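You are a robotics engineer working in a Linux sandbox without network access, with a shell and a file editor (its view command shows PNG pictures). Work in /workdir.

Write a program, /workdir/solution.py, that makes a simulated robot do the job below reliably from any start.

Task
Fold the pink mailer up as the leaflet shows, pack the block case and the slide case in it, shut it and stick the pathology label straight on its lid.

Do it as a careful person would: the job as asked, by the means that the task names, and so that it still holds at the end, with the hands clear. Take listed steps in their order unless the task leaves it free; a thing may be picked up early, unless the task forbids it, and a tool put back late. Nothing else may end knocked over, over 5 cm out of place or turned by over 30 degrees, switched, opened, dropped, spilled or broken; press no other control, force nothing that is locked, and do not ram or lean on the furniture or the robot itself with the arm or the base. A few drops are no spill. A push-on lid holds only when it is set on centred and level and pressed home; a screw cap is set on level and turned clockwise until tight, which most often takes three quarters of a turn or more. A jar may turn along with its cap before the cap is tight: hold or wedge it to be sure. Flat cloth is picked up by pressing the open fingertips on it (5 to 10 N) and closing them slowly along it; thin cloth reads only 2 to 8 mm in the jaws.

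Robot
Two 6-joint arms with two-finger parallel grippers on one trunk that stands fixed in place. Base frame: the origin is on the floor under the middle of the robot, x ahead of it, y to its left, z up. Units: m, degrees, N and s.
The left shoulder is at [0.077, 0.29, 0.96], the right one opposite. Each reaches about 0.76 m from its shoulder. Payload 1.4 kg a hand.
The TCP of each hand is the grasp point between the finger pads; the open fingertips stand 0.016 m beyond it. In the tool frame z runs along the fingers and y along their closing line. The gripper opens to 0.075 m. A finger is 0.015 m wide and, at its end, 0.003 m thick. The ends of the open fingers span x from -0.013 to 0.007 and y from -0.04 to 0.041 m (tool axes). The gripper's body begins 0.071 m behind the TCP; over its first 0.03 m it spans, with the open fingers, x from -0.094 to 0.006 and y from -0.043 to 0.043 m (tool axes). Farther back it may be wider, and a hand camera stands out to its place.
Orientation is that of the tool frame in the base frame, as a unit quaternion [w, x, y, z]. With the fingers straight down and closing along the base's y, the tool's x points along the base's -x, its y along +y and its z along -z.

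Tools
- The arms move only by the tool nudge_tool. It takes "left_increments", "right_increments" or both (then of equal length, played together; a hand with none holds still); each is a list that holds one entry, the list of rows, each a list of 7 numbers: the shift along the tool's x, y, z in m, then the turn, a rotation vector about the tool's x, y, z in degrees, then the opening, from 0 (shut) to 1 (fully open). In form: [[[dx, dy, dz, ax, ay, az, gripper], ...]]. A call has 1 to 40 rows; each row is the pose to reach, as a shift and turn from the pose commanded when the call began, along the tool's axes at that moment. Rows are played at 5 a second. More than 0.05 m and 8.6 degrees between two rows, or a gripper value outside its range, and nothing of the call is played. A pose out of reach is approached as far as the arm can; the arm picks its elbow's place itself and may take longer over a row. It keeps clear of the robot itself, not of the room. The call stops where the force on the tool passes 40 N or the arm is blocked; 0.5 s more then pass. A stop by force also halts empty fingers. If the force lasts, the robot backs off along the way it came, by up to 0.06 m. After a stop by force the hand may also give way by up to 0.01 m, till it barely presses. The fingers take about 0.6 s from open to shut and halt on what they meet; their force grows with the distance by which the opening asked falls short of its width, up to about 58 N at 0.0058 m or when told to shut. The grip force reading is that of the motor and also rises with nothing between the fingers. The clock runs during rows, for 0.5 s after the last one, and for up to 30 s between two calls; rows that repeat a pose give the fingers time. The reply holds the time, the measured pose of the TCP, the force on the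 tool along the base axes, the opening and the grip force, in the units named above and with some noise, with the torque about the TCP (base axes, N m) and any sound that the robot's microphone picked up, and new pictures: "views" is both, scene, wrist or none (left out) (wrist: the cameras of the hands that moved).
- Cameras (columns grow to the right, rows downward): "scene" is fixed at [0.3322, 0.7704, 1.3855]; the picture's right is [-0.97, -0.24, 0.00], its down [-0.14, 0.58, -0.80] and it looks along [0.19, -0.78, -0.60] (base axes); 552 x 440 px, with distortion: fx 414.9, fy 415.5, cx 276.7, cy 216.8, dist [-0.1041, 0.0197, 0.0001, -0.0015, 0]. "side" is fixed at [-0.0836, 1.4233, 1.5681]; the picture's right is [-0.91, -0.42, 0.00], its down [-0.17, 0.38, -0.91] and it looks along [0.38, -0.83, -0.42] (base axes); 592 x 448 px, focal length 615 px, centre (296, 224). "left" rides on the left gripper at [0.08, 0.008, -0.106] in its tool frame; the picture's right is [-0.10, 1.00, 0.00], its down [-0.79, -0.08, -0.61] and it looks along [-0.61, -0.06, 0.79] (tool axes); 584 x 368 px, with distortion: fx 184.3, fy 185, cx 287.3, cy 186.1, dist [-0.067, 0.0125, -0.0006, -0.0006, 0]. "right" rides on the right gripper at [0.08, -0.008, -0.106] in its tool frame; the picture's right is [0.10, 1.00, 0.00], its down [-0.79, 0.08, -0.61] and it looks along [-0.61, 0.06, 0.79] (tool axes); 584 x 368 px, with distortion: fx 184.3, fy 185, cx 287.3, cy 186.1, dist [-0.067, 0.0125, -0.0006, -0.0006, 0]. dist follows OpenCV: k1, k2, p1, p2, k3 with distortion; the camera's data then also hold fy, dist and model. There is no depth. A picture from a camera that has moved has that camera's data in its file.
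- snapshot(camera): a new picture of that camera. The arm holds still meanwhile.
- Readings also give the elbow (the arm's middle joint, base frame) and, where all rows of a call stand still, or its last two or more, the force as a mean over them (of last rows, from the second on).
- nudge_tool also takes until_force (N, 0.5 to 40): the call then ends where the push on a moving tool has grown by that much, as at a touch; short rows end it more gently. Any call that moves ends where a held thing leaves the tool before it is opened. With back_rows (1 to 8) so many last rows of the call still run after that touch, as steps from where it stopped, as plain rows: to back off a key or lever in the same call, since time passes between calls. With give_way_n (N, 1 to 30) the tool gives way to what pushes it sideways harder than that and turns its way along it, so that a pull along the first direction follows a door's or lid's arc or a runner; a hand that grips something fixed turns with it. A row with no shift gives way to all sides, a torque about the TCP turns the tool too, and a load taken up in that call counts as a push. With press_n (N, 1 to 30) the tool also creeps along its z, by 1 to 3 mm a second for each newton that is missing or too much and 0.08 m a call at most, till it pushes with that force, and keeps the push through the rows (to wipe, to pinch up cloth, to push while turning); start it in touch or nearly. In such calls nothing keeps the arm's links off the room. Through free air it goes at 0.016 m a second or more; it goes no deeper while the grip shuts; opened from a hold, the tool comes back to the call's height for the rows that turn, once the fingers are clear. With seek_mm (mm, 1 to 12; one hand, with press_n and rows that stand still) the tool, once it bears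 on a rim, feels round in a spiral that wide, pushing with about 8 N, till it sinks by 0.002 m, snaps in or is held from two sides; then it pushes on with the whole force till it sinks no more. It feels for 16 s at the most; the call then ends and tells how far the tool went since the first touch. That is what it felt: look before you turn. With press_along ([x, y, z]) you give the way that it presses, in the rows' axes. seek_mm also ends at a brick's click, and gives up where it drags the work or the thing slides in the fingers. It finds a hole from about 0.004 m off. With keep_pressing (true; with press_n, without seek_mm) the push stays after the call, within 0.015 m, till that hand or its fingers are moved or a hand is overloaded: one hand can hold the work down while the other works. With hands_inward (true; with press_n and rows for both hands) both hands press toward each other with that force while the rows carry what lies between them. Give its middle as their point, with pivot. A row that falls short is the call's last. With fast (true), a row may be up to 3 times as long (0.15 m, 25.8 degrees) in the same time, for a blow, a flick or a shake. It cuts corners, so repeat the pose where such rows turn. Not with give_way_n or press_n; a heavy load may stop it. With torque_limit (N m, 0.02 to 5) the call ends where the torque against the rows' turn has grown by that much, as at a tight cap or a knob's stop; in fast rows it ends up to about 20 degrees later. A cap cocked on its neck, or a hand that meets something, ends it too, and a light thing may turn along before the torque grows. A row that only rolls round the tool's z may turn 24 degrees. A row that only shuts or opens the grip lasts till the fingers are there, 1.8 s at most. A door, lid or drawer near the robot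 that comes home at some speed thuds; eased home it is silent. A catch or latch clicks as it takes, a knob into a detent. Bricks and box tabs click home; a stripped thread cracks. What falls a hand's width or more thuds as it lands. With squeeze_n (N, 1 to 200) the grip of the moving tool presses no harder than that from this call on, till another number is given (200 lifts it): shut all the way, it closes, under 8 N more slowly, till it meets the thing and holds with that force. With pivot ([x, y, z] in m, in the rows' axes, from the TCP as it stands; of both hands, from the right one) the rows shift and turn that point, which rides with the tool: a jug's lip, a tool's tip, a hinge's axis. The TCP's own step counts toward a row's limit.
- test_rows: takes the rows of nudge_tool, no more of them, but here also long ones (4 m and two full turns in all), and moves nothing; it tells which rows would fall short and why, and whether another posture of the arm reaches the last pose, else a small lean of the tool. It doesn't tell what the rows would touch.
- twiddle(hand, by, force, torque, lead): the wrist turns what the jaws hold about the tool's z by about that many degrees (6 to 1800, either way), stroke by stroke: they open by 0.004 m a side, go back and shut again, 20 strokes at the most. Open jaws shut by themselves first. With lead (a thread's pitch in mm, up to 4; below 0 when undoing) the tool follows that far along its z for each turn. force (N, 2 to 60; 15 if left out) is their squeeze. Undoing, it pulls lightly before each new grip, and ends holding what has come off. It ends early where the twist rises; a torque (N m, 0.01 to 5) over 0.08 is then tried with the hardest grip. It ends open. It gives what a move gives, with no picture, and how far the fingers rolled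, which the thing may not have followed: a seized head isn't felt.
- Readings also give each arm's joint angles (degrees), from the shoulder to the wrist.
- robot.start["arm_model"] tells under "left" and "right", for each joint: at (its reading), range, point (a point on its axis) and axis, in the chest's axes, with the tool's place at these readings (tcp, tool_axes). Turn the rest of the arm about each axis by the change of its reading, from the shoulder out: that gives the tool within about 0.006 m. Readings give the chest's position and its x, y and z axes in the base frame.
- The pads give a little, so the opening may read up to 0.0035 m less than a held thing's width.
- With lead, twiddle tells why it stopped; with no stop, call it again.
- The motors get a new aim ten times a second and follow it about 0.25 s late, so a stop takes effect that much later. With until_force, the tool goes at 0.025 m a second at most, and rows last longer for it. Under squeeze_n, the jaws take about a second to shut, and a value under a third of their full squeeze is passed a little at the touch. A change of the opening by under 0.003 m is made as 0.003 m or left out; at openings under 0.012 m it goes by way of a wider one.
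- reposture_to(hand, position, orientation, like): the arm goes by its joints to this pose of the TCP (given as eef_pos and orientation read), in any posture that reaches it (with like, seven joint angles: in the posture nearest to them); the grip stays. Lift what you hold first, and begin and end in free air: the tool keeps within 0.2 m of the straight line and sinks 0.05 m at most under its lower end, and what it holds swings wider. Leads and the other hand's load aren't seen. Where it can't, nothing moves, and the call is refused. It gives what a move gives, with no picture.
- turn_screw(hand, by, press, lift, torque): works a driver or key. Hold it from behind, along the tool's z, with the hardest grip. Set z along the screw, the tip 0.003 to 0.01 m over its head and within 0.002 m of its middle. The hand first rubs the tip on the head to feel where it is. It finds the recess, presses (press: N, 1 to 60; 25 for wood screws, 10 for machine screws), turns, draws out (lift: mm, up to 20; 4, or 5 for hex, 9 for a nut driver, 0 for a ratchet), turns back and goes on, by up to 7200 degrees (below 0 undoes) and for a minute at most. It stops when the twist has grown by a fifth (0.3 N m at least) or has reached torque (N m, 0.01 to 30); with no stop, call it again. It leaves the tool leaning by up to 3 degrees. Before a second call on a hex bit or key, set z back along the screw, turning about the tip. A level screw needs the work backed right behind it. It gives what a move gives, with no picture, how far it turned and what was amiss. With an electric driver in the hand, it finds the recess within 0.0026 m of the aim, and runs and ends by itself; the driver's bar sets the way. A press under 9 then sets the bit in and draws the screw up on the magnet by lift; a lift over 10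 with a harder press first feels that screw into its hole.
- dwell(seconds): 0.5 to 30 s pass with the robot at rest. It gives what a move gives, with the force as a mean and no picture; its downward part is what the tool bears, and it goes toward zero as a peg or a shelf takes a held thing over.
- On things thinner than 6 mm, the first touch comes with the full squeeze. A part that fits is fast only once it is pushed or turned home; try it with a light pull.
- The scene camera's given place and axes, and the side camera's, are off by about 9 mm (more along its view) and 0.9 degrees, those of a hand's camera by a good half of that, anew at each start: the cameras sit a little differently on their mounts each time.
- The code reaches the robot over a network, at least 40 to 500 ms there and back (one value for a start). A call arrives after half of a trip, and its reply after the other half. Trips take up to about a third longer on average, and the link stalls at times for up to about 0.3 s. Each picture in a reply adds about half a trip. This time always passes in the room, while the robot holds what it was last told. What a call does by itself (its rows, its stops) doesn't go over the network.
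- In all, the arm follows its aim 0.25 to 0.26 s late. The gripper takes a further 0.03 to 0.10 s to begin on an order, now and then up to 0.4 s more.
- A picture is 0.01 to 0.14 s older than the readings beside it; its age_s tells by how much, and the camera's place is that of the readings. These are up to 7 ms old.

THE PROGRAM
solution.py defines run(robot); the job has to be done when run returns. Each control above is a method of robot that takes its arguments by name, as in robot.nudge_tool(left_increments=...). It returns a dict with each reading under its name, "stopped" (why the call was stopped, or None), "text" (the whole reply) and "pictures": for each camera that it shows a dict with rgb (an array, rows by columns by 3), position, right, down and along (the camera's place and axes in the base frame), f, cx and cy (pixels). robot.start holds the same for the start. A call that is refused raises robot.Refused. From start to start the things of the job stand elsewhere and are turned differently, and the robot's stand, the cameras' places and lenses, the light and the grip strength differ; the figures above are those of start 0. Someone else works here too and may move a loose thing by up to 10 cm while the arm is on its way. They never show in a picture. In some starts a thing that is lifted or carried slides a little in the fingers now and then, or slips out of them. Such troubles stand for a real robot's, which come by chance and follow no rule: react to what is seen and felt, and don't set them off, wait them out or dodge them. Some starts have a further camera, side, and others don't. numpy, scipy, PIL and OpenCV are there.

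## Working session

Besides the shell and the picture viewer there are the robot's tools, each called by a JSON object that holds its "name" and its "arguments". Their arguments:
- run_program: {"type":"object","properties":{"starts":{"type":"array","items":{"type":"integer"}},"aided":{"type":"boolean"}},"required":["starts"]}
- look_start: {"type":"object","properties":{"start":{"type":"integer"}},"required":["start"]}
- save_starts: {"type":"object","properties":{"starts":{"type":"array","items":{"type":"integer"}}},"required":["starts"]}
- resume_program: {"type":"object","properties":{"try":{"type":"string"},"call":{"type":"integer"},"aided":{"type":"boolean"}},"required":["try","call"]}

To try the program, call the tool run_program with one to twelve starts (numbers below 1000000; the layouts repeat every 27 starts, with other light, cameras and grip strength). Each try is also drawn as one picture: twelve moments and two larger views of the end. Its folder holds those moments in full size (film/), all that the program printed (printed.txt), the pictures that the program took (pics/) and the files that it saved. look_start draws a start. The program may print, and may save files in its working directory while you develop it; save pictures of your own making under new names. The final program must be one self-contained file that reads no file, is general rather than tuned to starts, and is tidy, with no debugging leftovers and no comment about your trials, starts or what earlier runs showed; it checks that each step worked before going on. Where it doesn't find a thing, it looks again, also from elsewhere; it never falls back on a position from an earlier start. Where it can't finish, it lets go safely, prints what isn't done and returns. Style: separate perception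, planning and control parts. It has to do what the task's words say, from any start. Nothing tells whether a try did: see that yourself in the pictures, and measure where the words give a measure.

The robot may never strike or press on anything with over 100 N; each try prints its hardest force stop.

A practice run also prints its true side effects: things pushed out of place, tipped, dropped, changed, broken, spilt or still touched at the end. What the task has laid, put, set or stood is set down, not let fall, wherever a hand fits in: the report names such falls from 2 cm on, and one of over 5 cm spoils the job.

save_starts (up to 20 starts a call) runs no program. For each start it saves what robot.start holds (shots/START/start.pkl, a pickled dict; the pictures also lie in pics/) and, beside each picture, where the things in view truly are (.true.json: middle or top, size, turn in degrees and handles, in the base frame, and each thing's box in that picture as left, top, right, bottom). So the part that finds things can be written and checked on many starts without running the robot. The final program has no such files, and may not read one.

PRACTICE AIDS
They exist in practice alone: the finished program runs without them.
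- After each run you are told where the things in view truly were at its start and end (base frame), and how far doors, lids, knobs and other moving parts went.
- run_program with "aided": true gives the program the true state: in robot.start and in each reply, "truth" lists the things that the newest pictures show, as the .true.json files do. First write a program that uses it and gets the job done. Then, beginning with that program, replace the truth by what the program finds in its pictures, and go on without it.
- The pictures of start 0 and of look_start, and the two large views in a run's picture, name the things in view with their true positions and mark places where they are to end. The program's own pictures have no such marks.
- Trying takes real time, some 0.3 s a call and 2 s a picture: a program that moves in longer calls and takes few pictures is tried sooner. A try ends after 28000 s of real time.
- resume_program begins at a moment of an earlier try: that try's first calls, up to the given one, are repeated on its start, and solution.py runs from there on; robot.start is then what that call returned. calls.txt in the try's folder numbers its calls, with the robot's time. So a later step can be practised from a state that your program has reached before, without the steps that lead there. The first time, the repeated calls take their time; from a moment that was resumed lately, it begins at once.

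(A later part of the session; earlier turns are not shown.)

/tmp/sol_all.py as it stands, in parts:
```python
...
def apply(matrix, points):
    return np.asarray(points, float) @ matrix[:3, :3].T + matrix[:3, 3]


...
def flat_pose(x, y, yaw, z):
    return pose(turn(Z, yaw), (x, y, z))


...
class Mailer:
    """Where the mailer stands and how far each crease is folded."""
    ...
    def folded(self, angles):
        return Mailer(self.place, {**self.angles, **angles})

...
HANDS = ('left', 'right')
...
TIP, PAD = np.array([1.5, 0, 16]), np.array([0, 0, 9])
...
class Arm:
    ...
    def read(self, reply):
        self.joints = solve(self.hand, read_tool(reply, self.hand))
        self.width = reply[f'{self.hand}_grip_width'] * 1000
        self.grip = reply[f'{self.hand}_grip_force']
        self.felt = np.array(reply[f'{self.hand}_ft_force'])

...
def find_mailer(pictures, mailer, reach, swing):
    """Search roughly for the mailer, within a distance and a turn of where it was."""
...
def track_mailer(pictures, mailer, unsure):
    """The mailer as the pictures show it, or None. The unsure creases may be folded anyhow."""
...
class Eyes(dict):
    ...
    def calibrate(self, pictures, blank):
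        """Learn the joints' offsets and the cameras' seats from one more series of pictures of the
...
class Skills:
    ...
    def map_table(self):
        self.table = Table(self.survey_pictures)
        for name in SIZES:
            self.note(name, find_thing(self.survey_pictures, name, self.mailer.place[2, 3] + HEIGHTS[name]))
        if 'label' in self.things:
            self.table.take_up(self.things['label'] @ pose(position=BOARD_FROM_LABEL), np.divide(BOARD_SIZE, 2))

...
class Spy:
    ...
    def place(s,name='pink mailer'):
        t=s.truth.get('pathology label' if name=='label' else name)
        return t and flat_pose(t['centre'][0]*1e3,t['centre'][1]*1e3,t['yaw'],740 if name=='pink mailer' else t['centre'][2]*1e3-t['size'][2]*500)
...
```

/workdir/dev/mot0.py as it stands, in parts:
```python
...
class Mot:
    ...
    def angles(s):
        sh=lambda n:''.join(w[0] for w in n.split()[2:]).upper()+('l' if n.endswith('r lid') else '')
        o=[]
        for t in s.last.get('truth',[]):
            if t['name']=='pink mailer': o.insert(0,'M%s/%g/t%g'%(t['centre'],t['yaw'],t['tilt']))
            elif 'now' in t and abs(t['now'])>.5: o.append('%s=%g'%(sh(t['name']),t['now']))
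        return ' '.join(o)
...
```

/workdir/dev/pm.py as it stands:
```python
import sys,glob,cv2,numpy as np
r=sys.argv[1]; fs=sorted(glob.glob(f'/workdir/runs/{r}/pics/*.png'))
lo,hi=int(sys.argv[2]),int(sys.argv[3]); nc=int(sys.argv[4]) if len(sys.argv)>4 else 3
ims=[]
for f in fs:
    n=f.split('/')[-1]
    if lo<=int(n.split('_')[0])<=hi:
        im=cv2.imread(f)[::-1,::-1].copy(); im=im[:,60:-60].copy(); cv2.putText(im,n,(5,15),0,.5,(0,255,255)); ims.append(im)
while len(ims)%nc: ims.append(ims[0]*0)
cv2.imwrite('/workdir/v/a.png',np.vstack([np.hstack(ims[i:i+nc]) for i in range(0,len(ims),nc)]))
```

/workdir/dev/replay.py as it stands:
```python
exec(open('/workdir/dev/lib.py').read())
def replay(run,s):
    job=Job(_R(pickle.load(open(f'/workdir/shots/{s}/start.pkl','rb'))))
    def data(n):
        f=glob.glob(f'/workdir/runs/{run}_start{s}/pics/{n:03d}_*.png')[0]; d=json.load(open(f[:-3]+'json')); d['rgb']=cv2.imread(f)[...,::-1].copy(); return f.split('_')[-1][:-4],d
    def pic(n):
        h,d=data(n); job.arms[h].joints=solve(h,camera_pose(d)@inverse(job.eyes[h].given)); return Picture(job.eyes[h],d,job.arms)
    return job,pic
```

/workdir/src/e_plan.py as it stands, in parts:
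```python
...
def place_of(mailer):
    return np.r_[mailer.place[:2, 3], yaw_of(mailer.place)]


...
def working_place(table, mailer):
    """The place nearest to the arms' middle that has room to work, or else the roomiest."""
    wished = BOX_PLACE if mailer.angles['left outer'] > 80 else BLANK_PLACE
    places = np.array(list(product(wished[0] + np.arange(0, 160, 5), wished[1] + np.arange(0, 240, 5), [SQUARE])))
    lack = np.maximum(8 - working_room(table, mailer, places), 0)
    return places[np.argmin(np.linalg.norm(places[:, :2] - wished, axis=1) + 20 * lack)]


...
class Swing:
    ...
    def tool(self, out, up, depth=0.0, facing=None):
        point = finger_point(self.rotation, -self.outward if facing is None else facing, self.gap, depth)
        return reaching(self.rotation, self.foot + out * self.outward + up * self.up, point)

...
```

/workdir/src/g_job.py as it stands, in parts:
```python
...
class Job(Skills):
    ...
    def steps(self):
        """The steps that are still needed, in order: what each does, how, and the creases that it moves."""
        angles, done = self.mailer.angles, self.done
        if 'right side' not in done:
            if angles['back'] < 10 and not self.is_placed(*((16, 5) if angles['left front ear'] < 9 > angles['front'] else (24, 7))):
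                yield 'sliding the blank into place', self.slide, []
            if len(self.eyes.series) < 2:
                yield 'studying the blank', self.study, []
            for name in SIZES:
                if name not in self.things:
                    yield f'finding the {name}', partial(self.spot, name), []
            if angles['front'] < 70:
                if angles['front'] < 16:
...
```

View /workdir/runs/093_start173/film.png

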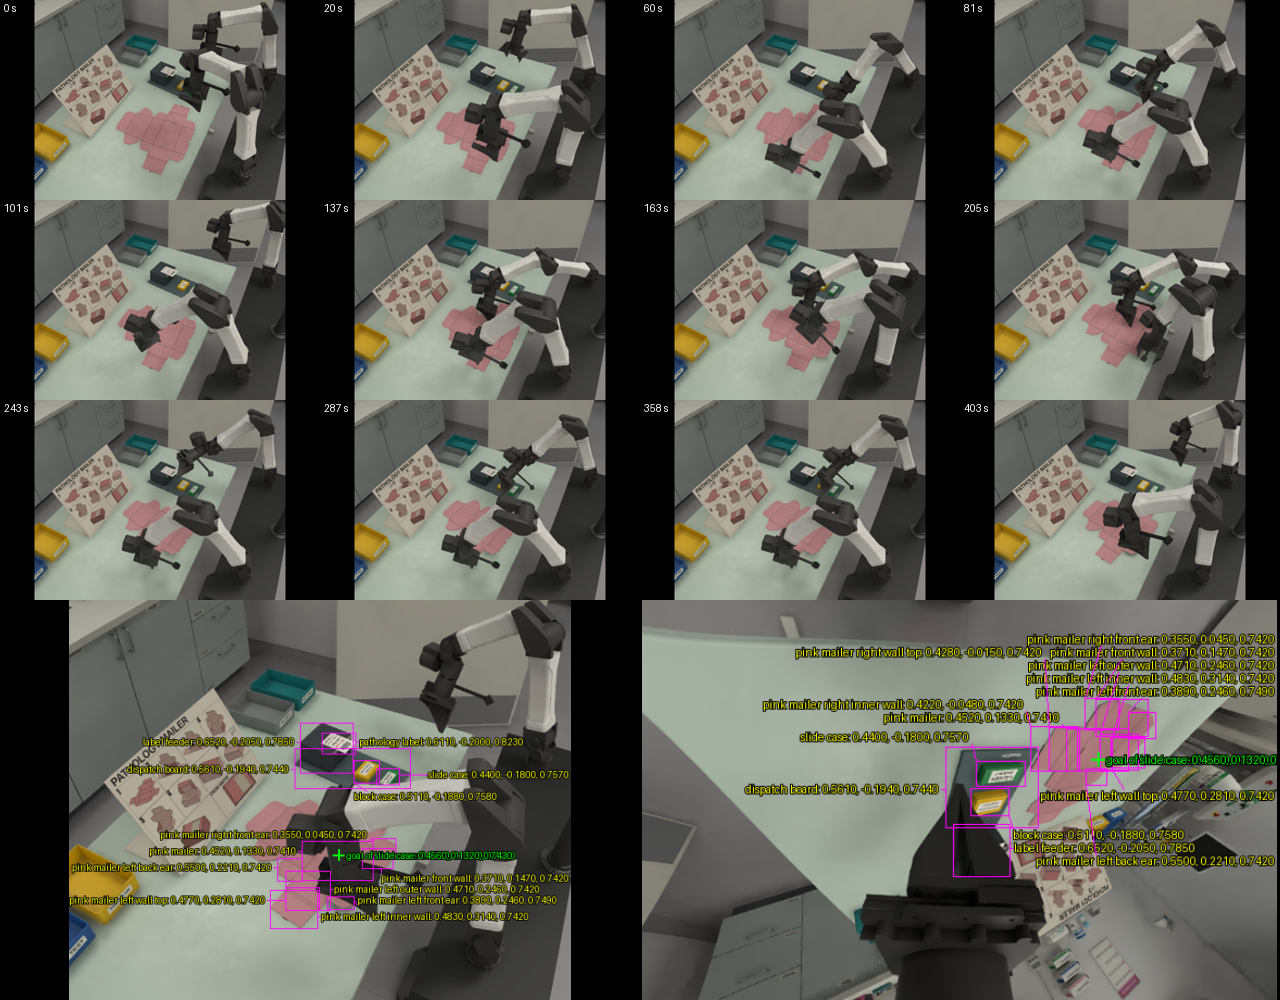

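View /workdir/runs/093_start175/film.png

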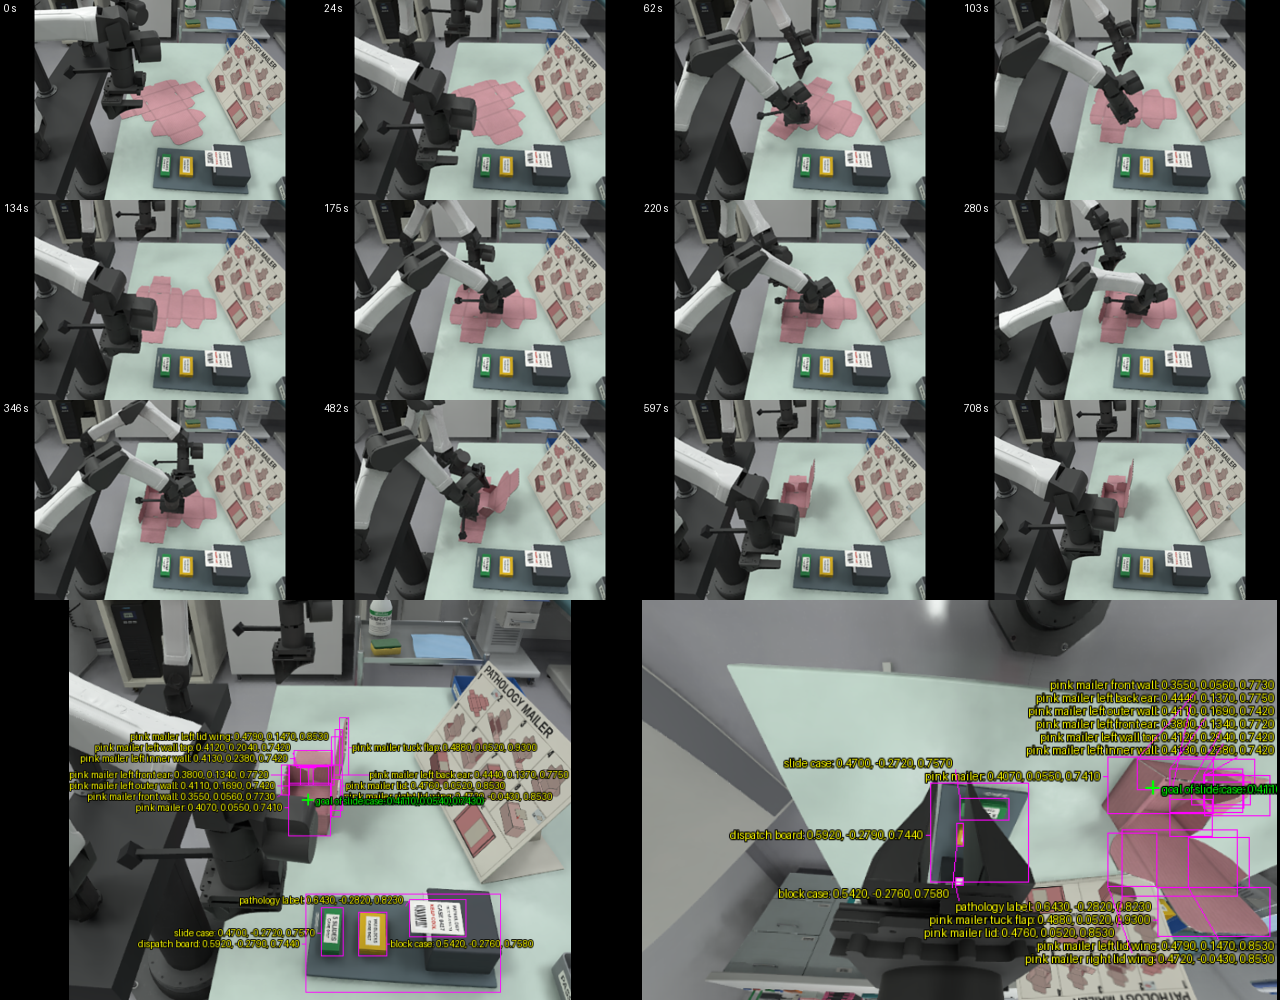

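```bash
cd /workdir && sed -n 186,312p src/g_job.py; sed -n '225,326p' runs/093_start175/calls.txt | awk '{printf "%s:%s%s ",$1,$2,substr($4,1,1)}'
```

```text
        self.mailer = scene(end if end >= 86 else rest_angle(end), lean).mailer
        return end >= 86

    def start_side(self, hand):
        """Bend a side wall up from the table while the other hand holds the box."""
        sign, holder = SIDES[hand], self.holding_spot(OTHER[hand])
        swings = [(Swing(self.mailer, f'{hand} outer', (215 * sign, -10), aim(back, -sign * tilt), LIFT_GAP, holder),)
                  for back, tilt in LIFT_LEANS]
        swing, = self.planner.choose(swings, lambda swing: self.planner.trial(hand, swing.catching(5, 54, f'{hand} inner')))
        self.rise(hand, self.catch(hand, swing, 4.5 + 0.8 * self.harder(swing.name), 54))
        self.look(hand, {swing.name: 18, f'{hand} top': 3})

    def roll_over(self, hand):
        """Raise a side wall and roll its inner half down over the ears, between the two fingers.

        Returns whether it went all the way."""
        sign, arm = SIDES[hand], self.arms[hand]
        outer, top, inner = (f'{hand} {part}' for part in ('outer', 'top', 'inner'))
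        start, bent = min(self.mailer.angles[outer], 90), min(self.mailer.angles[top] + self.mailer.angles[inner], 140)

        def scene(wall, over, lean, load=1.0):
            mailer = self.mailer.folded({outer: wall, top: over / 2, inner: over / 2})
            frames, early, straddling = mailer.frames(), wall + over < 75, over > 64
            tilt = np.interp(over, (45, 65, 85, 105, 125), (15, 25, 20, 10, 0))
            gap = np.interp(over, (65, 85, 105, 125, 145, 162, 178), (64, 60, 53, 43, 31, 20, 10))
            gap = gap if straddling else np.interp(wall + over, (45, 125), (10, 62))
            rotation = aim(lean * np.interp(wall, (30, 80), (0.3, 1)), -sign * (tilt + 0.8 * (90 - wall) * straddling))
            point = apply(frames[inner], (sign * (215 if early else 198), -6, -1.25))
            tool = reaching(self.turned(rotation), point, np.array([7, sign * (gap / 2 + 1.25), -1 if early else 16]))
            push = frames[outer][:3, 2] * (wall - start) / 50 if straddling and wall < 90 else frames[inner][:3, 2]
            force = load * crease_moment(top) / (48 if straddling or wall >= 90 else 115) * push
            return Scene(Way(tool, gap, force, 8), mailer, (outer, top, inner, f'{hand} front ear', f'{hand} back ear'))

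        path = [(start, bent)] + [(wall, max(bent, over)) for wall, over in ((32, 16), (45, 22), (62, 28), (78, 36), (90, 45))
                                  if wall > min(start + 5, 89)]
        rolling = [(90, over) for over in (65, 85, 105, 125, 145, 162, 178) if over > bent]

        def behind(lean, back):
            way, mailer, touched = scene(start, bent, lean)
            tool = backed_off(shifted(way.tool, self.turned((sign * (6 if 64 < bent < 140 else 13), 0, 0))), back)
            return Scene(Way(tool, way.gap, NO_FORCE, 10), mailer, touched)

        lean, = self.planner.choose([(30,), (26,), (36,), (20,), (42,)], lambda lean: self.planner.trial(
            hand, [*(scene(*point, lean) for point in (path + rolling)[::-1]), behind(lean, 35)]), enough=8)
        self.travel(hand, *behind(lean, 35).way[:2], then=[behind(lean, 0).way, scene(start, bent, lean, 0.3).way])
        for part in (path[1:], rolling[:-4], rolling[-4:-2], rolling[-2:]):
            self.arms.move(**{hand: [Way(), *(scene(*point, lean).way for point in part)]})
            if arm.tool[2, 3] - arm.goal[2, 3] > 20:
                return False
        return True

    def lock_side(self, hand, clicks):
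        """Squeeze a rolled wall lightly near its foot and slide the pads down it, until its tab clicks into the slot."""
        arm, floor = self.arms[hand], self.mailer.place[2, 3]
        top = shifted(arm.tool, (floor + 24 - apply(arm.tool, TIP)[2]) * Z)
        down, squeeze = unit(top[:3, 2] - Z), 12
        for _ in range(4):
            if self.arms.clicks > clicks or arm.width < 4:
                break
            self.arms.move(**{hand: [Way(arm.tool, force=NO_FORCE, rows=2), Way(gap=16.0, rows=1), Way(top, step=8)]})
            self.arms.jaws(hand, 0.0, 3, squeeze_n=squeeze)
            grip = arm.grip
            for depth in (3, 8, 13, 19) if grip < 28 else ():
                if self.arms.clicks > clicks or apply(arm.tool, TIP)[2] < floor + 8 or np.linalg.norm(arm.felt) > 33:
                    break
                self.arms.move(**{hand: [Way(shifted(top, depth * down), force=min(1.3 * grip, 30) * down, rows=3)]})
            squeeze = float(np.clip(squeeze + 0.6 * (21 - grip), 8, 22))
        self.arms.move(options={'squeeze_n': 200}, **{hand: [Way(arm.tool, 0.0, -16 * Z, rows=3)]})

    def press_side(self, hand):
        """Press on the top of a rolled wall whose tab has entered the slot without locking."""
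        sign = SIDES[hand]
        creases = {f'{hand} outer': 90, f'{hand} top': 80, f'{hand} inner': 100}
        self.mailer = self.mailer.folded(creases)
        tools = [(self.mailer.place @ reaching(aim(back, -sign * inward, spin), (80.5 * sign, -5, RIM)),)
                 for back, inward, spin in product((10, 20), (10, 20), (90 * sign, 0))]
        tool, = self.planner.choose(tools, lambda tool: self.planner.trial(hand, [Scene(Way(tool, 0.0, -16 * Z), self.mailer, (*creases,))]))
        self.travel(hand, shifted(tool, 20 * Z), 0.0, then=[Way(tool, step=6), Way(force=-16 * Z, rows=5), Way(rows=2)])
        self.let_up(hand)

    def close_side(self, hand):
        """Make a side wall while the other hand holds the box.

        Without a click, the wall counts as locked only if it stays shut by itself again and again."""
        creases, clicks, stayed = [f'{hand} {part}' for part in ('outer', 'top', 'inner')], self.arms.clicks, 0
        for _ in range(9):
            if self.mailer.point(creases[2], 215 * SIDES[hand], 0)[2] - self.mailer.place[2, 3] < 18 and self.mailer.angles[creases[0]] < 45:
                self.start_side(hand)
                continue
            stayed = stayed + 1 if sum(self.mailer.angles[name] for name in creases) > 255 else 0
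            with suppress(Failure):
                if stayed % 2:
                    self.press_side(hand)
                elif self.roll_over(hand):
                    self.lock_side(hand, clicks)
            if self.arms.clicks > clicks or stayed == 4:
                break
            self.let_go(hand, STROKE)
            self.look(hand, dict(zip(creases, (50, 50, 20))))
        else:
            raise Failure(f'the {hand} side wall does not lock')
        self.done.add(f'{hand} side')
        self.mailer = self.mailer.folded({**dict(zip(creases, (90, 86, 94))), 'front': 89, 'back': 88,
                                          f'{hand} front ear': 90, f'{hand} back ear': 90})

    def close_right(self):
        """Hold the back wall up with the left hand while the right side is rolled over its ear."""
        if not any(self.raise_back() for _ in range(6)):
            raise Failure('the back wall does not come up')
        self.let_go('right', self.arms['right'].gap + 26 * (self.mailer.angles['right outer'] > 14))
        self.look('right', {'back': 86})
        if self.mailer.angles['back'] < 75:
            raise Failure('the back wall has slipped')
        self.close_side('right')
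        self.let_go('left', 18, self.turned((-10, -25, 50)))
        self.look('left')

    def close_left(self):
        if not self.arms['right'].force.any():
            self.hold_wall('right', {None: []})
        self.close_side('left')
        for hand in HANDS:
            away = -80 * self.arms[hand].goal[:3, 2]
            self.make_way(hand, self.retreat(hand, away))
            self.let_go(hand, 24, away)
        self.look('left', {'left outer': 90, 'right outer': 90})

225:482.5d 226:485.7n 227:487.6n 228:488.6n 229:489.7n 230:490.9n 231:495.2n 232:497.9n 233:502.0n 234:502.1s 235:507.0n 236:509.0n 237:510.8n 238:512.4n 239:514.0n 240:516.0n 241:517.9n 242:521.3n 243:524.1n 244:524.2s 245:529.8n 246:535.4n 247:537.8n 248:539.6n 249:542.2n 250:543.4n 251:545.2n 252:547.1n 253:548.9n 254:550.5n 255:551.9n 256:553.3n 257:554.7n 258:556.1n 259:558.3n 260:560.1n 261:561.6n 262:563.0n 263:565.2n 264:566.8n 265:568.2n 266:569.6n 267:571.0n 268:572.5n 269:573.7n 270:575.1n 271:578.0n 272:580.3n 273:582.5n 274:584.8n 275:589.3n 276:591.7n 277:594.1n 278:597.0n 279:599.4n 280:601.8n 281:602.9n 282:606.4n 283:606.5s 284:606.7s 285:615.1n 286:620.2n 287:620.3s 288:620.5s 289:622.5n 290:624.1n 291:626.7n 292:627.7n 293:632.6n 294:633.6n 295:636.9n 296:637.0s 297:637.2s 298:645.7n 299:650.5n 300:650.5s 301:650.7s 302:653.0n 303:654.6n 304:657.1n 305:658.1n 306:663.0n 307:664.0n 308:667.1n 309:667.2s 310:667.4s 311:675.5n 312:680.4n 313:680.5s 314:680.6s 315:682.9n 316:684.5n 317:687.0n 318:688.0n 319:692.9n 320:693.9n 321:697.0n 322:697.1s 323:697.3s 324:705.5n 325:706.5n 326:707.6n 
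```

```bash
cd /workdir && sed -n 86,142p src/e_plan.py; grep -n "def stroke" -A48 src/e_plan.py | cut -d- -f2-
```

```text
def footprint(mailer):
    """Points along the edges of the card that lies low, in the mailer's frame."""
    points = np.vstack([apply(frame, np.pad(sheet.points[::4], ((0, 0), (0, 1))))
                        for frame, sheet, _ in mailer_faces(Mailer(pose(), mailer.angles))])
    return points[points[:, 2] < 60]


def placed(points, places):
    """Where points lie on the table for each (x, y, yaw)."""
    places = np.asarray(places, float)[..., None]
    spots = (points[:, 0] + 1j * points[:, 1]) * np.exp(1j * np.radians(places[..., 2, :]))
    return np.stack([spots.real + places[..., 0, :], spots.imag + places[..., 1, :]], -1)


def place_of(mailer):
    return np.r_[mailer.place[:2, 3], yaw_of(mailer.place)]


def working_room(table, mailer, places):
    """For each place, the room that is left for the mailer and for the fingers that lift its flaps."""
    landings = [(0, -130 if mailer.angles['front'] < 25 else -60, 0)]
    landings += [(228 * sign, -15, 0) for side, sign in SIDES.items() if mailer.angles[f'{side} outer'] < 45]
    landings += [(140 * sign, 76, 0) for side, sign in SIDES.items() if mailer.angles[f'{side} back ear'] < 10]
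    clear = table.clearance(placed(np.vstack([footprint(mailer), landings]), places)).min(-1) - 5
    return np.minimum(clear, table.inside(placed(np.array(landings), places)).min(-1))


def working_place(table, mailer):
    """The place nearest to the arms' middle that has room to work, or else the roomiest."""
    wished = BOX_PLACE if mailer.angles['left outer'] > 80 else BLANK_PLACE
    places = np.array(list(product(wished[0] + np.arange(0, 160, 5), wished[1] + np.arange(0, 240, 5), [SQUARE])))
    lack = np.maximum(8 - working_room(table, mailer, places), 0)
    return places[np.argmin(np.linalg.norm(places[:, :2] - wished, axis=1) + 20 * lack)]


def next_stop(table, mailer, target):
    """The first stop on a way that slides and turns the blank to a target, clear of other things."""
    start, points, balance = place_of(mailer), footprint(mailer), np.array([[0, 45.0]])
    clear = min(12, table.clearance(placed(points, start)).min())
    inside = min(60, table.inside(placed(balance, start)).min())
    short = wrap(target[2] - start[2])
    ways = [np.array([start, (*target[:2], start[2] + short)])]
    for swing, x, y, shares in product((short, short - np.copysign(360, short)), range(340, 560, 20), range(-20, 360, 20),
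                                       ((0, 1), (0.5, 0.5))):
        ways.append(np.array([start, *((x, y, start[2] + share * swing) for share in shares), (*target[:2], start[2] + swing)]))

    def lengths(way):
        return np.linalg.norm(np.diff(way, axis=0) * (1, 1, 2.5), axis=1)

    def cost(way):
        places = np.vstack([np.linspace(a, b, int(length / 20) + 2) for a, b, length in zip(way, way[1:], lengths(way))])
        lack = max(clear - table.clearance(placed(points, places)).min(), inside - table.inside(placed(balance, places)).min(), 0)
        return lengths(way).sum() + 50 * (lengths(way) > 12).sum() + 60 * lack

    way = min(ways, key=cost)
    return next((stop for stop, length in zip(way[1:], lengths(way)) if length > 12), way[-1])
294:    def stroke(self, table, mailer, stop):
        """How far toward a stop both hands can drag the blank, and their poses row by row."""
        start, z = place_of(mailer), mailer.place[2, 3]
        spots = [np.array([x, y, CARD]) for name, x, y in PRESS_SPOTS if mailer.point(name, x, y)[2] < z + CARD]

        def moment(share, lean, *pair):
            place = flat_pose(*(start + share * (stop - start)), z)
            return place, {hand: reaching(facing(hand, 20, lean, 0), apply(place, spot))
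                           for hand, spot in zip(HANDS, pair)}

        def worth(share, lean, *pair):
            tips = placed(np.array(pair), np.linspace(start, start + share * (stop - start), 5))
            if table.inside(tips).min() < 18 or (tips[:, 0, 1] - tips[:, 1, 1]).min() < 90:
                return 0
            stretch = np.linalg.norm(tips - [shoulder(hand)[:2] for hand in HANDS], axis=2).max()
            return 400 + 200 * share + min(np.linalg.norm(pair[0] - pair[1]), 300) - 0.5 * stretch - lean

        def trial(share, *option):
            for part in (0, share, share / 2):
                place, tools = moment(part, *option)
                left, right = (Stance(self.arms[hand], shifted(tool, 5 * Z)) for hand, tool in tools.items())
                yield min(self.room(one, Mailer(place, mailer.angles), other, PANELS) for one, other in ((left, right), (right, left)))

        most = min(1, 65 / (abs(stop[2] - start[2]) + 1))
        options = [(share * most, lean, *pair) for share, lean, pair in product((1, 0.7, 0.4), (20, 38), permutations(spots, 2))]
        options = sorted((option for option in options if worth(*option)), key=lambda option: -worth(*option))
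        share, *option = self.choose(options[:150], trial, enough=10)
        count = int(share * np.linalg.norm((stop - start) * (1, 1, 3)) / 9) + 3
        return moment(share, *option)[0], [moment(part, *option)[1] for part in np.linspace(0, share, count)]

    def joint_line(self, hand, start, end):
        first, last = solve(hand, start), solve(hand, end)
        count = int(max(apart(start, end)[0] / 35, abs(last - first).max() / 6.5)) + 1
        return [forward(hand, first + (last - first) * (step + 1) / count) for step in range(count)]

    def route(self, hand, goal, gap, mailer, load=NO_LOAD):
        """Ways from where the hand is to a goal, around whatever stands between."""
        arm = self.arms[hand]
        if joint_room(hand, goal) < -6:
            raise Failure(f'a place is out of the {hand} arm\'s reach')
        wide = max(gap, arm.gap, arm.width)

        def raised(tool, rise):
            for back in (0, 30, 60, 100):
                above = shifted(tool, rise * Z + back * unit((shoulder(hand) - tool[:3, 3]) * (1, 1, 0)))
                if joint_room(hand, above) > 0:
                    return [above]
            return []
```

```bash
cd /workdir && sed -n 141,187p src/g_job.py; sed -n '60,209p' runs/093_start173/calls.txt | awk '{printf "%s:%s%s ",$1,$2,substr($4,1,1)}'; ls runs/093_start173/pics | grep png | tr '\n' ' '; python3 - <<'EOF'
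import cv2,numpy as np
d='runs/093_start173/film/'
ims=[cv2.imread(d+f) for f in ('06_163s.png','07_205s.png','08_243s.png','09_287s.png','10_358s.png','11_403s.png')]
print(ims[0].shape)
ims=[cv2.resize(i[100:380,120:440],None,fx=1.5,fy=1.5,interpolation=cv2.INTER_CUBIC) for i in ims]
cv2.imwrite('v/a.png',np.vstack([np.hstack(ims[:3]),np.hstack(ims[3:])]))
EOF
```

```text
    def raise_back(self, hand='left'):
        """Pinch a back ear and turn the back wall up by it, as far as the wrist allows.

        Returns whether the wall stands; the hand then keeps hold of it."""
        sign, name = SIDES[hand], f'{hand} back ear'
        start, ear = self.mailer.angles['back'], self.mailer.angles[name]

        def scene(wall, lean, gap=0.0):
            swung = np.interp(wall, (start, start + 30), (ear, 76)) if start > 15 else ear
            mailer = self.mailer.folded({'back': wall, name: swung})
            rotation = turn(X, wall) @ aim(lean - start, sign * (swung - 90))
            force = -np.interp(wall, (0, 50, 85), (3, 7, 11)) * Z
            way = self.pinch_way(mailer, name, (113 * sign, 91), rotation, NO_FORCE if gap else force)
            return Scene(way._replace(gap=gap), mailer, (name,))

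        if not self.arms[OTHER[hand]].force.any() or start < 15:
            works = {None: [scene(86, start - 30)]}
            if self.mailer.angles[f'{OTHER[hand]} outer'] > 14:
                self.hold_wall(OTHER[hand], works)
            else:
                self.hold_down(OTHER[hand], [(-102 * sign, 10)], 24, works, (15, 25))
                self.square_front(hand)
        lean, end = self.planner.choose(
            [(lean, min(86, start + 64 - lean)) for lean in (-14, -8, -3, 2, 8, 14, 20)],
            lambda lean, end: (room + min(room, 5) * (end >= 86) for room in
                               self.planner.trial(hand, (scene(start, lean, 34), scene(end, lean)))), enough=11 + 5 * (start > 15))
        around, arm, away = scene(start, lean, 34).way, self.arms[hand], self.turned((0, -30, 40))
        if apart(arm.goal, around.tool)[0] < 25:
            self.arms.move(**{hand: [around]})
        else:
            self.travel(hand, shifted(around.tool, away), around.gap, then=[around])
        self.arms.settle(hand)
        self.arms.move(**{hand: [Way(gap=0.0, rows=1), Way(rows=1)]})
        if arm.width > THINNEST and apart(arm.tool, arm.goal)[0] < 10:
            with suppress(Failure):
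                self.arms.move(**{hand: [scene(wall, lean).way for wall in np.linspace(start, end, 9)]})
        if not arm.force.any() or arm.width < THINNEST:
            self.let_go(hand, around.gap, away)
            self.look(hand, {'back': start, name: ear})
            return False
        if end < 86:
            self.arms.wait(3)
            self.arms.move(**{hand: [*(scene(wall, lean).way for wall in np.linspace(end, rest_angle(end), 4)),
                                     Way(force=NO_FORCE, rows=1), Way(gap=around.gap, rows=1), Way(rows=1)]})
        self.mailer = scene(end if end >= 86 else rest_angle(end), lean).mailer
        return end >= 86
60:141.5n 61:144.8n 62:147.0n 63:148.6n 64:150.6n 65:151.8n 66:153.0n 67:154.2n 68:155.5n 69:157.7n 70:159.9n 71:160.2s 72:162.7n 73:168.8n 74:171.0n 75:172.6n 76:174.7n 77:176.7n 78:178.2n 79:179.6n 80:181.2n 81:182.6n 82:185.4n 83:190.1n 84:190.4s 85:193.3n 86:199.4n 87:201.6n 88:203.3n 89:204.9n 90:207.0n 91:208.4n 92:209.8n 93:211.6n 94:213.0n 95:215.8n 96:220.8n 97:221.1s 98:224.5n 99:227.1n 100:230.4n 101:230.7s 102:231.2s 103:233.9n 104:236.4n 105:239.1n 106:239.4s 107:239.8s 108:242.6n 109:244.6n 110:244.9s 111:245.4s 112:248.1n 113:250.6n 114:253.2n 115:253.5s 116:253.9s 117:256.7n 118:258.8n 119:259.1s 120:259.5s 121:262.2n 122:264.7n 123:267.3n 124:267.6s 125:268.1s 126:270.8n 127:272.9n 128:273.2s 129:273.6s 130:276.4n 131:278.8n 132:281.4n 133:281.7s 134:282.2s 135:285.0n 136:287.1n 137:287.4s 138:287.9s 139:290.6n 140:293.0n 141:295.6n 142:295.9s 143:296.4s 144:299.2n 145:301.3n 146:301.6s 147:302.0s 148:304.8n 149:307.2n 150:309.8n 151:310.1s 152:310.6s 153:313.4n 154:315.4n 155:315.7s 156:316.2s 157:319.2n 158:321.6n 159:324.2n 160:324.5s 161:325.0s 162:327.7n 163:329.8n 164:330.1s 165:330.5s 166:333.5n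 167:335.9n 168:338.6n 169:338.9s 170:339.3s 171:342.1n 172:344.1n 173:344.4s 174:344.9s 175:347.6n 176:350.1n 177:352.7n 178:353.0s 179:353.4s 180:356.2n 181:358.3n 182:358.6s 183:359.0s 184:361.8n 185:364.2n 186:366.8n 187:367.1s 188:367.6s 189:370.3n 190:372.4n 191:372.6s 192:373.1s 193:375.8n 194:378.2n 195:380.9n 196:381.2s 197:381.6s 198:384.4n 199:386.4n 200:386.7s 201:387.2s 202:389.9n 203:392.4n 204:395.0n 205:395.3s 206:395.7s 207:398.7n 208:402.0n 209:403.2n 000_left.png 000_right.png 000_scene.png 000_side.png 007_right.png 010_right.png 013_right.png 017_left.png 019_left.png 022_left.png 027_left.png 028_right.png 033_left.png 034_right.png 037_right.png 039_right.png 042_right.png 045_right.png 049_left.png 051_left.png 054_left.png 057_left.png 060_left.png 065_left.png 066_right.png 071_left.png 072_right.png 075_right.png 076_left.png 090_left.png 106_left.png 122_left.png 127_left.png 128_right.png 132_left.png 133_right.png 137_left.png 138_right.png 142_left.png 143_right.png 147_left.png 148_right.png 152_left.png 153_right.png 157_left.png 158_right.png 162_left.png 163_right.png 167_left.png 168_right.png 172_left.png 173_right.png 176_left.png 177_right.png 182_left.png 183_right.png 186_left.png 187_right.png 192_left.png 193_right.png 196_left.png 197_right.png 202_left.png 203_right.png 206_left.png 207_right.png 211_left.png 212_right.png 216_left.png 217_right.png 221_left.png 222_right.png 225_left.png 226_right.png 231_left.png 232_right.png 235_left.png 236_right.png 240_left.png 241_right.png (400, 640, 3)
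```

View /workdir/v/a.png

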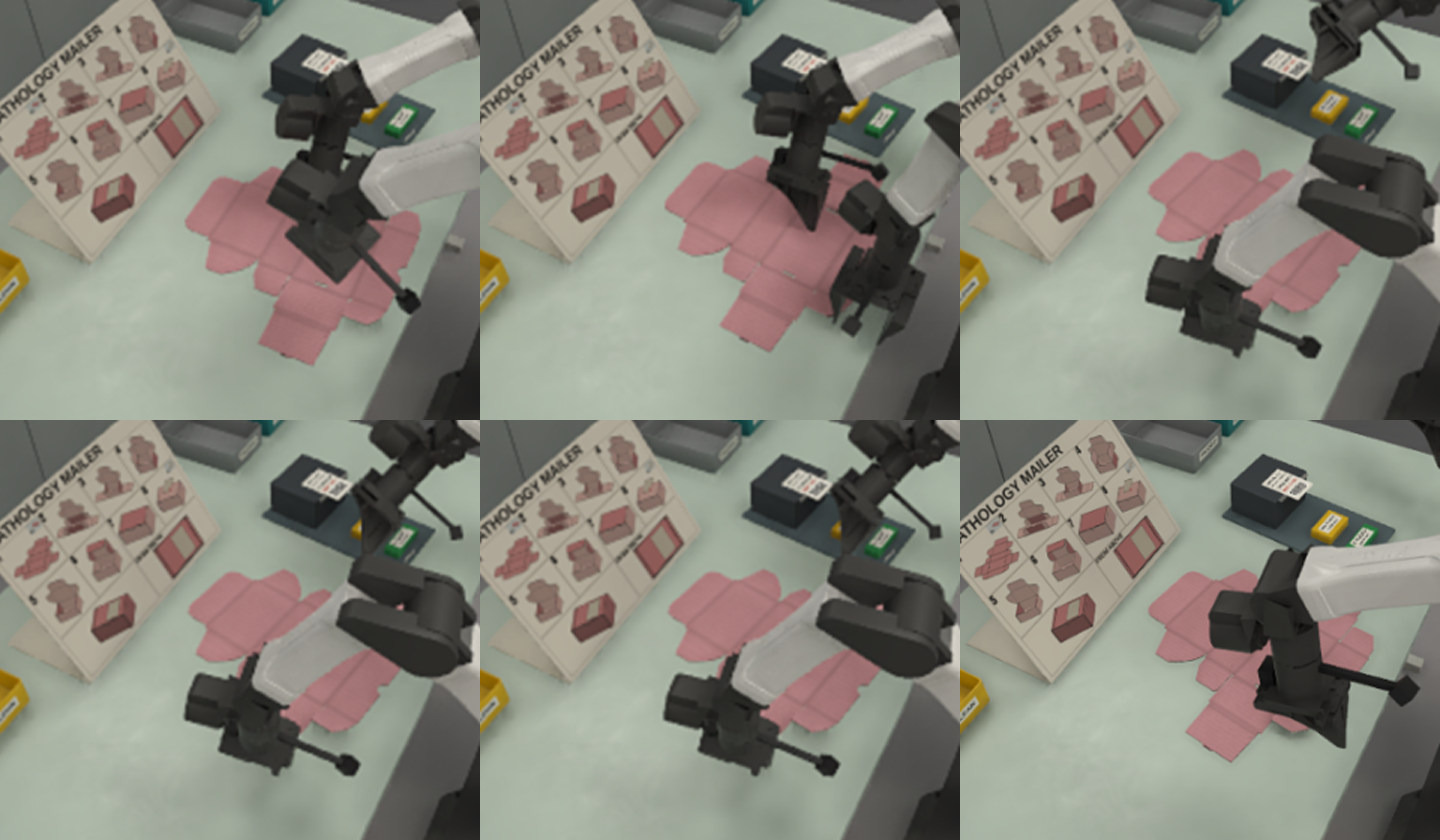

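```bash
cd /workdir && python3 dev/pm.py 093_start173 186 193 2; ls shots | tr '\n' ' '; cat dev/lib.py | head -30; grep -n "def track_mailer" -A32 src/d_see.py | cut -d- -f2-
```

```text
0 1 10 11 12 13 130 14 15 16 17 18 19 2 20 21 22 23 24 25 26 3 4 5 6 7 8 9 import glob,sys,pickle
for _f in sorted(glob.glob('/workdir/src/[a-g]_*.py')): exec(compile(open(_f).read(),_f,'exec'))
np.set_printoptions(precision=1, suppress=True, linewidth=170)
LIB=1
class _A:
    def __init__(s,h): s.goal=PARK[h]; s.hand=h; s.offsets=np.zeros(6); s.gap=0; s.force=NO_FORCE
PL=Planner({h:_A(h) for h in HANDS})
import json,time,os
class _R:
    def __init__(s,start): s.start=start
def truth_of(s): return {t['name']:t for c in ('side','scene','left','right') if os.path.exists(f'/workdir/shots/{s}/pics/000_{c}.true.json') for t in json.load(open(f'/workdir/shots/{s}/pics/000_{c}.true.json'))['things']}
def tpose(t,z=None): return flat_pose(t['centre'][0]*1e3,t['centre'][1]*1e3,t['yaw'],t['centre'][2]*1e3-t['size'][2]*500 if z is None else z)
def draw(pic,faces,colour=pink,radius=2,zoom=1):
    im=np.clip(pic.rgb,0,255)[...,::-1]*(1-.0*pic.blocked[...,None]); im=(255*(im/255)**.8).astype(np.uint8); im[...,0][pic.blocked>.5]//=3
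    im=cv2.resize(im,None,fx=zoom,fy=zoom,interpolation=cv2.INTER_CUBIC)
    if faces:
        e0=pic.expected_edges(faces)[0]; e,s=pic.find_edges(faces,colour,radius)
        for p,k in zip(e0.pixels,s): cv2.circle(im,tuple(int(v) for v in ((p+.5)*zoom-.5)*8),8,(0,int(255*k),int(255*(1-k))) if k>.3 else (255,0,0),-1,cv2.LINE_AA,3)
    return im[::-1,::-1].copy()
def montage(ims,nc=3,name='a'):
    ims=list(ims)
    while len(ims)%nc: ims.append(ims[0]*0)
    cv2.imwrite(f'/workdir/v/{name}.png',np.vstack([np.hstack(ims[i:i+nc]) for i in range(0,len(ims),nc)]))
class _O: pass
def load_look(run,i):
    d=pickle.load(open(f'/workdir/runs/{run}/looks/{i:03d}.pkl','rb')); pics=[]
    for q in d['pics']:
        c=Camera.__new__(Camera); c.arm=_O(); c.arm.offsets=q['offsets']; c.arm.hand=q['hand']; c.error,c.given,c.focal=q['error'],q['given'],q['focal']
        p=Picture.__new__(Picture); p.camera,p.hand,p.joints,p.slack,p.jitter=c,q['hand'],q['joints'],q['slack'],np.zeros(6)
        p.rgb=np.float32(q['rgb']); p.soft=cv2.GaussianBlur(p.rgb,(0,0),1.2); p.blocked=np.float32(np.unpackbits(q['blocked'])[:256000].reshape(400,640)); pics.append(p)
352:def track_mailer(pictures, mailer, unsure):
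    """The mailer as the pictures show it, or None. The unsure creases may be folded anyhow."""
    def score(guess):
        return (sum(picture.agreement(mailer_faces(guess), pink) for picture in pictures)
                - sum(abs(guess.angles[name] - mailer.angles[name]) for name in unsure) / 20)

    loose = set(unsure)
    for name in CREASES:
        if PANELS[name].parent in loose:
            loose.add(name)
    locked = {f'{side} {part}' for side in SIDES if mailer.angles[f'{side} inner'] > 80
              for part in ('outer', 'top', 'inner', 'front ear', 'back ear')} - loose
    spreads = {name: 6 if name in loose else 3 if abs(angle) > 8 else 1 for name, angle in mailer.angles.items() if name not in locked}
    for searched in (False, True):
        seen = find_mailer(pictures, mailer, 130, 45) if searched else mailer
        seen, _ = fit_mailer(pictures, seen, {}, (14, 10, 7, 5, 3, 2), loose)
        for name in unsure:
            guesses = (seen.folded({name: angle}) for angle in np.arange(-68, 96 if name == 'lid' else 132, 4.0))
            seen = max((guess for guess in guesses if guess.angles[name] > -14 or guess.may_bend_back(name)), key=score)
        seen = max(seen, seen.folded(dict.fromkeys(unsure, 90)), key=score) if len(unsure) > 1 else seen
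        seen, result = fit_mailer(pictures, seen, spreads, (5, 4, 3, 2, 2))
        if result.support > 0.45:
            return seen
        for picture in pictures:
            picture.jitter = np.zeros(6)
    return None


def fit_thing(pictures, name, place, tilt=0.1, paper=white):
    """A case's or the label's pose near a rough one, and how well the pictures bear it out."""
    def changed(values):
        return moved(place, values) @ from_twist(np.r_[0, 0, 0, values[4:], 0])
```

View /workdir/v/a.png

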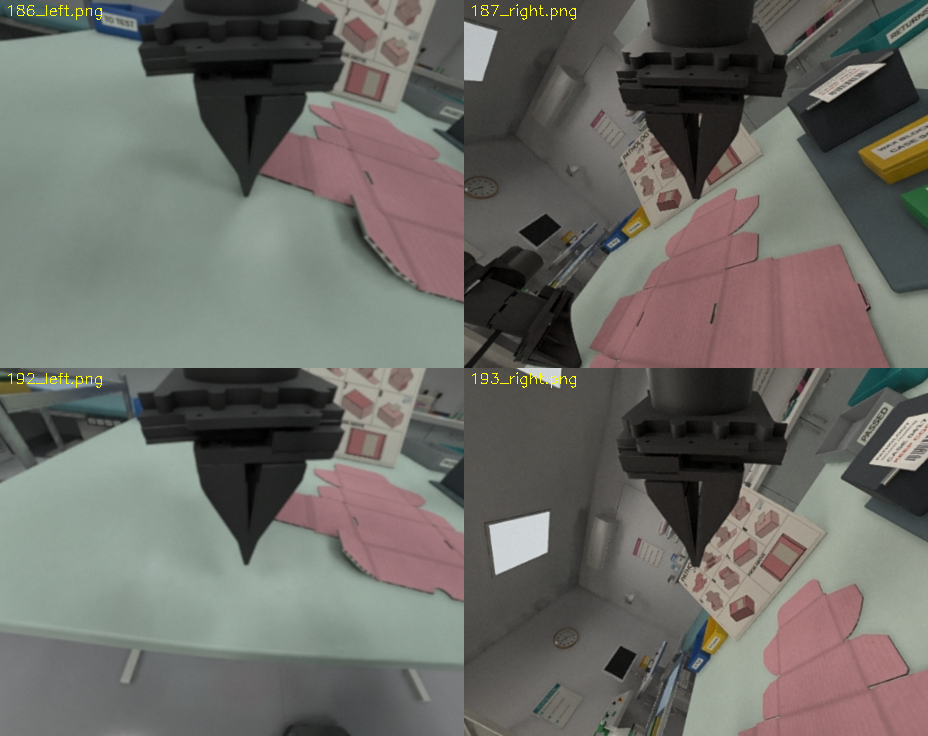

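{"name": "save_starts", "arguments": {"starts": [173,175]}}

```text
shots/173: start.pkl, pics/000_scene.true.json, pics/000_right.true.json, pics/000_left.true.json, pics/000_side.true.json
shots/175: start.pkl, pics/000_scene.true.json, pics/000_right.true.json, pics/000_left.true.json, pics/000_side.true.json
```

```bash
cd /workdir && cat > /tmp/a.py <<'EOF'
exec(open('/workdir/dev/replay.py').read())
job,pic=replay('093',173)
ps=[pic(n) for n in (7,10,13,17,19,22)]
b=job.eyes.calibrate(ps,find_mailer(ps,job.mailer,280,180)); print(place_of(b))
job.mailer=b; job.survey_pictures=ps; job.map_table()
ps=[pic(n) for n in (37,39,42,45,49,51,54,57,60)]
m=find_mailer(ps,b,130,45); b=job.eyes.calibrate(ps,m); print(b and place_of(b),[job.arms[h].offsets for h in HANDS])
job.mailer=b; job.map_table()
m=Mailer(flat_pose(452,133,-99,b.place[2,3])).folded({'left front ear':20})
for pair in ((122,),(127,128),(132,133),(137,138),(142,143),(147,148),(186,187),(192,193)):
    P=[pic(n) for n in pair]; P=[pic(n) for n in pair]
    s=track_mailer(P,m,())
    print(pair,s and place_of(s),s and s.angles['front'].__round__(),[(apply(job.arms[h].tool,TIP).round(),job.arms[h].tool[:3,2].round(2).tolist()) for h in HANDS])
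    m=s or m
    print('   target',working_place(job.table,m))
EOF
python3 /tmp/a.py
```

```text
[444.3 162.3 -86.3]
[447.  140.7 -89.5] [array([ 1.7,  0.2,  0.2, -2.8, -0.2,  2.2]), array([-2. ,  0.3,  0.7,  1.3,  0.2,  2.3])]
(122,) [ 457.8  118.7 -100.7] 0 [(array([327., 224., 850.]), [0.1, -0.32, -0.94]), (array([419.,  19., 829.]), [0.18, 0.62, -0.76])]
   target [418 130 -90]
(127, 128) [ 456.9  118.4 -101.1] 0 [(array([424., 326., 738.]), [0.14, -0.24, -0.96]), (array([465., -29., 853.]), [0.46, 0.63, -0.63])]
   target [418 130 -90]
(132, 133) [ 457.5  116.4 -101.3] 0 [(array([330., 372., 780.]), [0.09, -0.13, -0.99]), (array([478., -20., 974.]), [0.5, 0.82, -0.29])]
   target [418 130 -90]
(137, 138) [ 456.   119.3 -101.3] 1 [(array([426., 329., 738.]), [0.14, -0.22, -0.96]), (array([454., -29., 846.]), [0.44, 0.62, -0.65])]
   target [418 130 -90]
(142, 143) [ 458.4  117.3 -101.4] 0 [(array([335., 374., 781.]), [0.11, -0.13, -0.99]), (array([480., -19., 979.]), [0.51, 0.82, -0.27])]
   target [418 130 -90]
(147, 148) [ 456.   119.2 -101.3] 1 [(array([429., 328., 738.]), [0.15, -0.22, -0.96]), (array([452., -27., 846.]), [0.43, 0.63, -0.65])]
   target [418 130 -90]
(186, 187) [ 456.1  119.3 -101.3] 1 [(array([425., 332., 738.]), [0.14, -0.22, -0.97]), (array([459., -27., 854.]), [0.45, 0.63, -0.64])]
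   target [418 130 -90]
(192, 193) [ 458.1  117.1 -101.4] 0 [(array([334., 376., 780.]), [0.1, -0.13, -0.99]), (array([478., -22., 976.]), [0.5, 0.82, -0.29])]
   target [418 130 -90]
```

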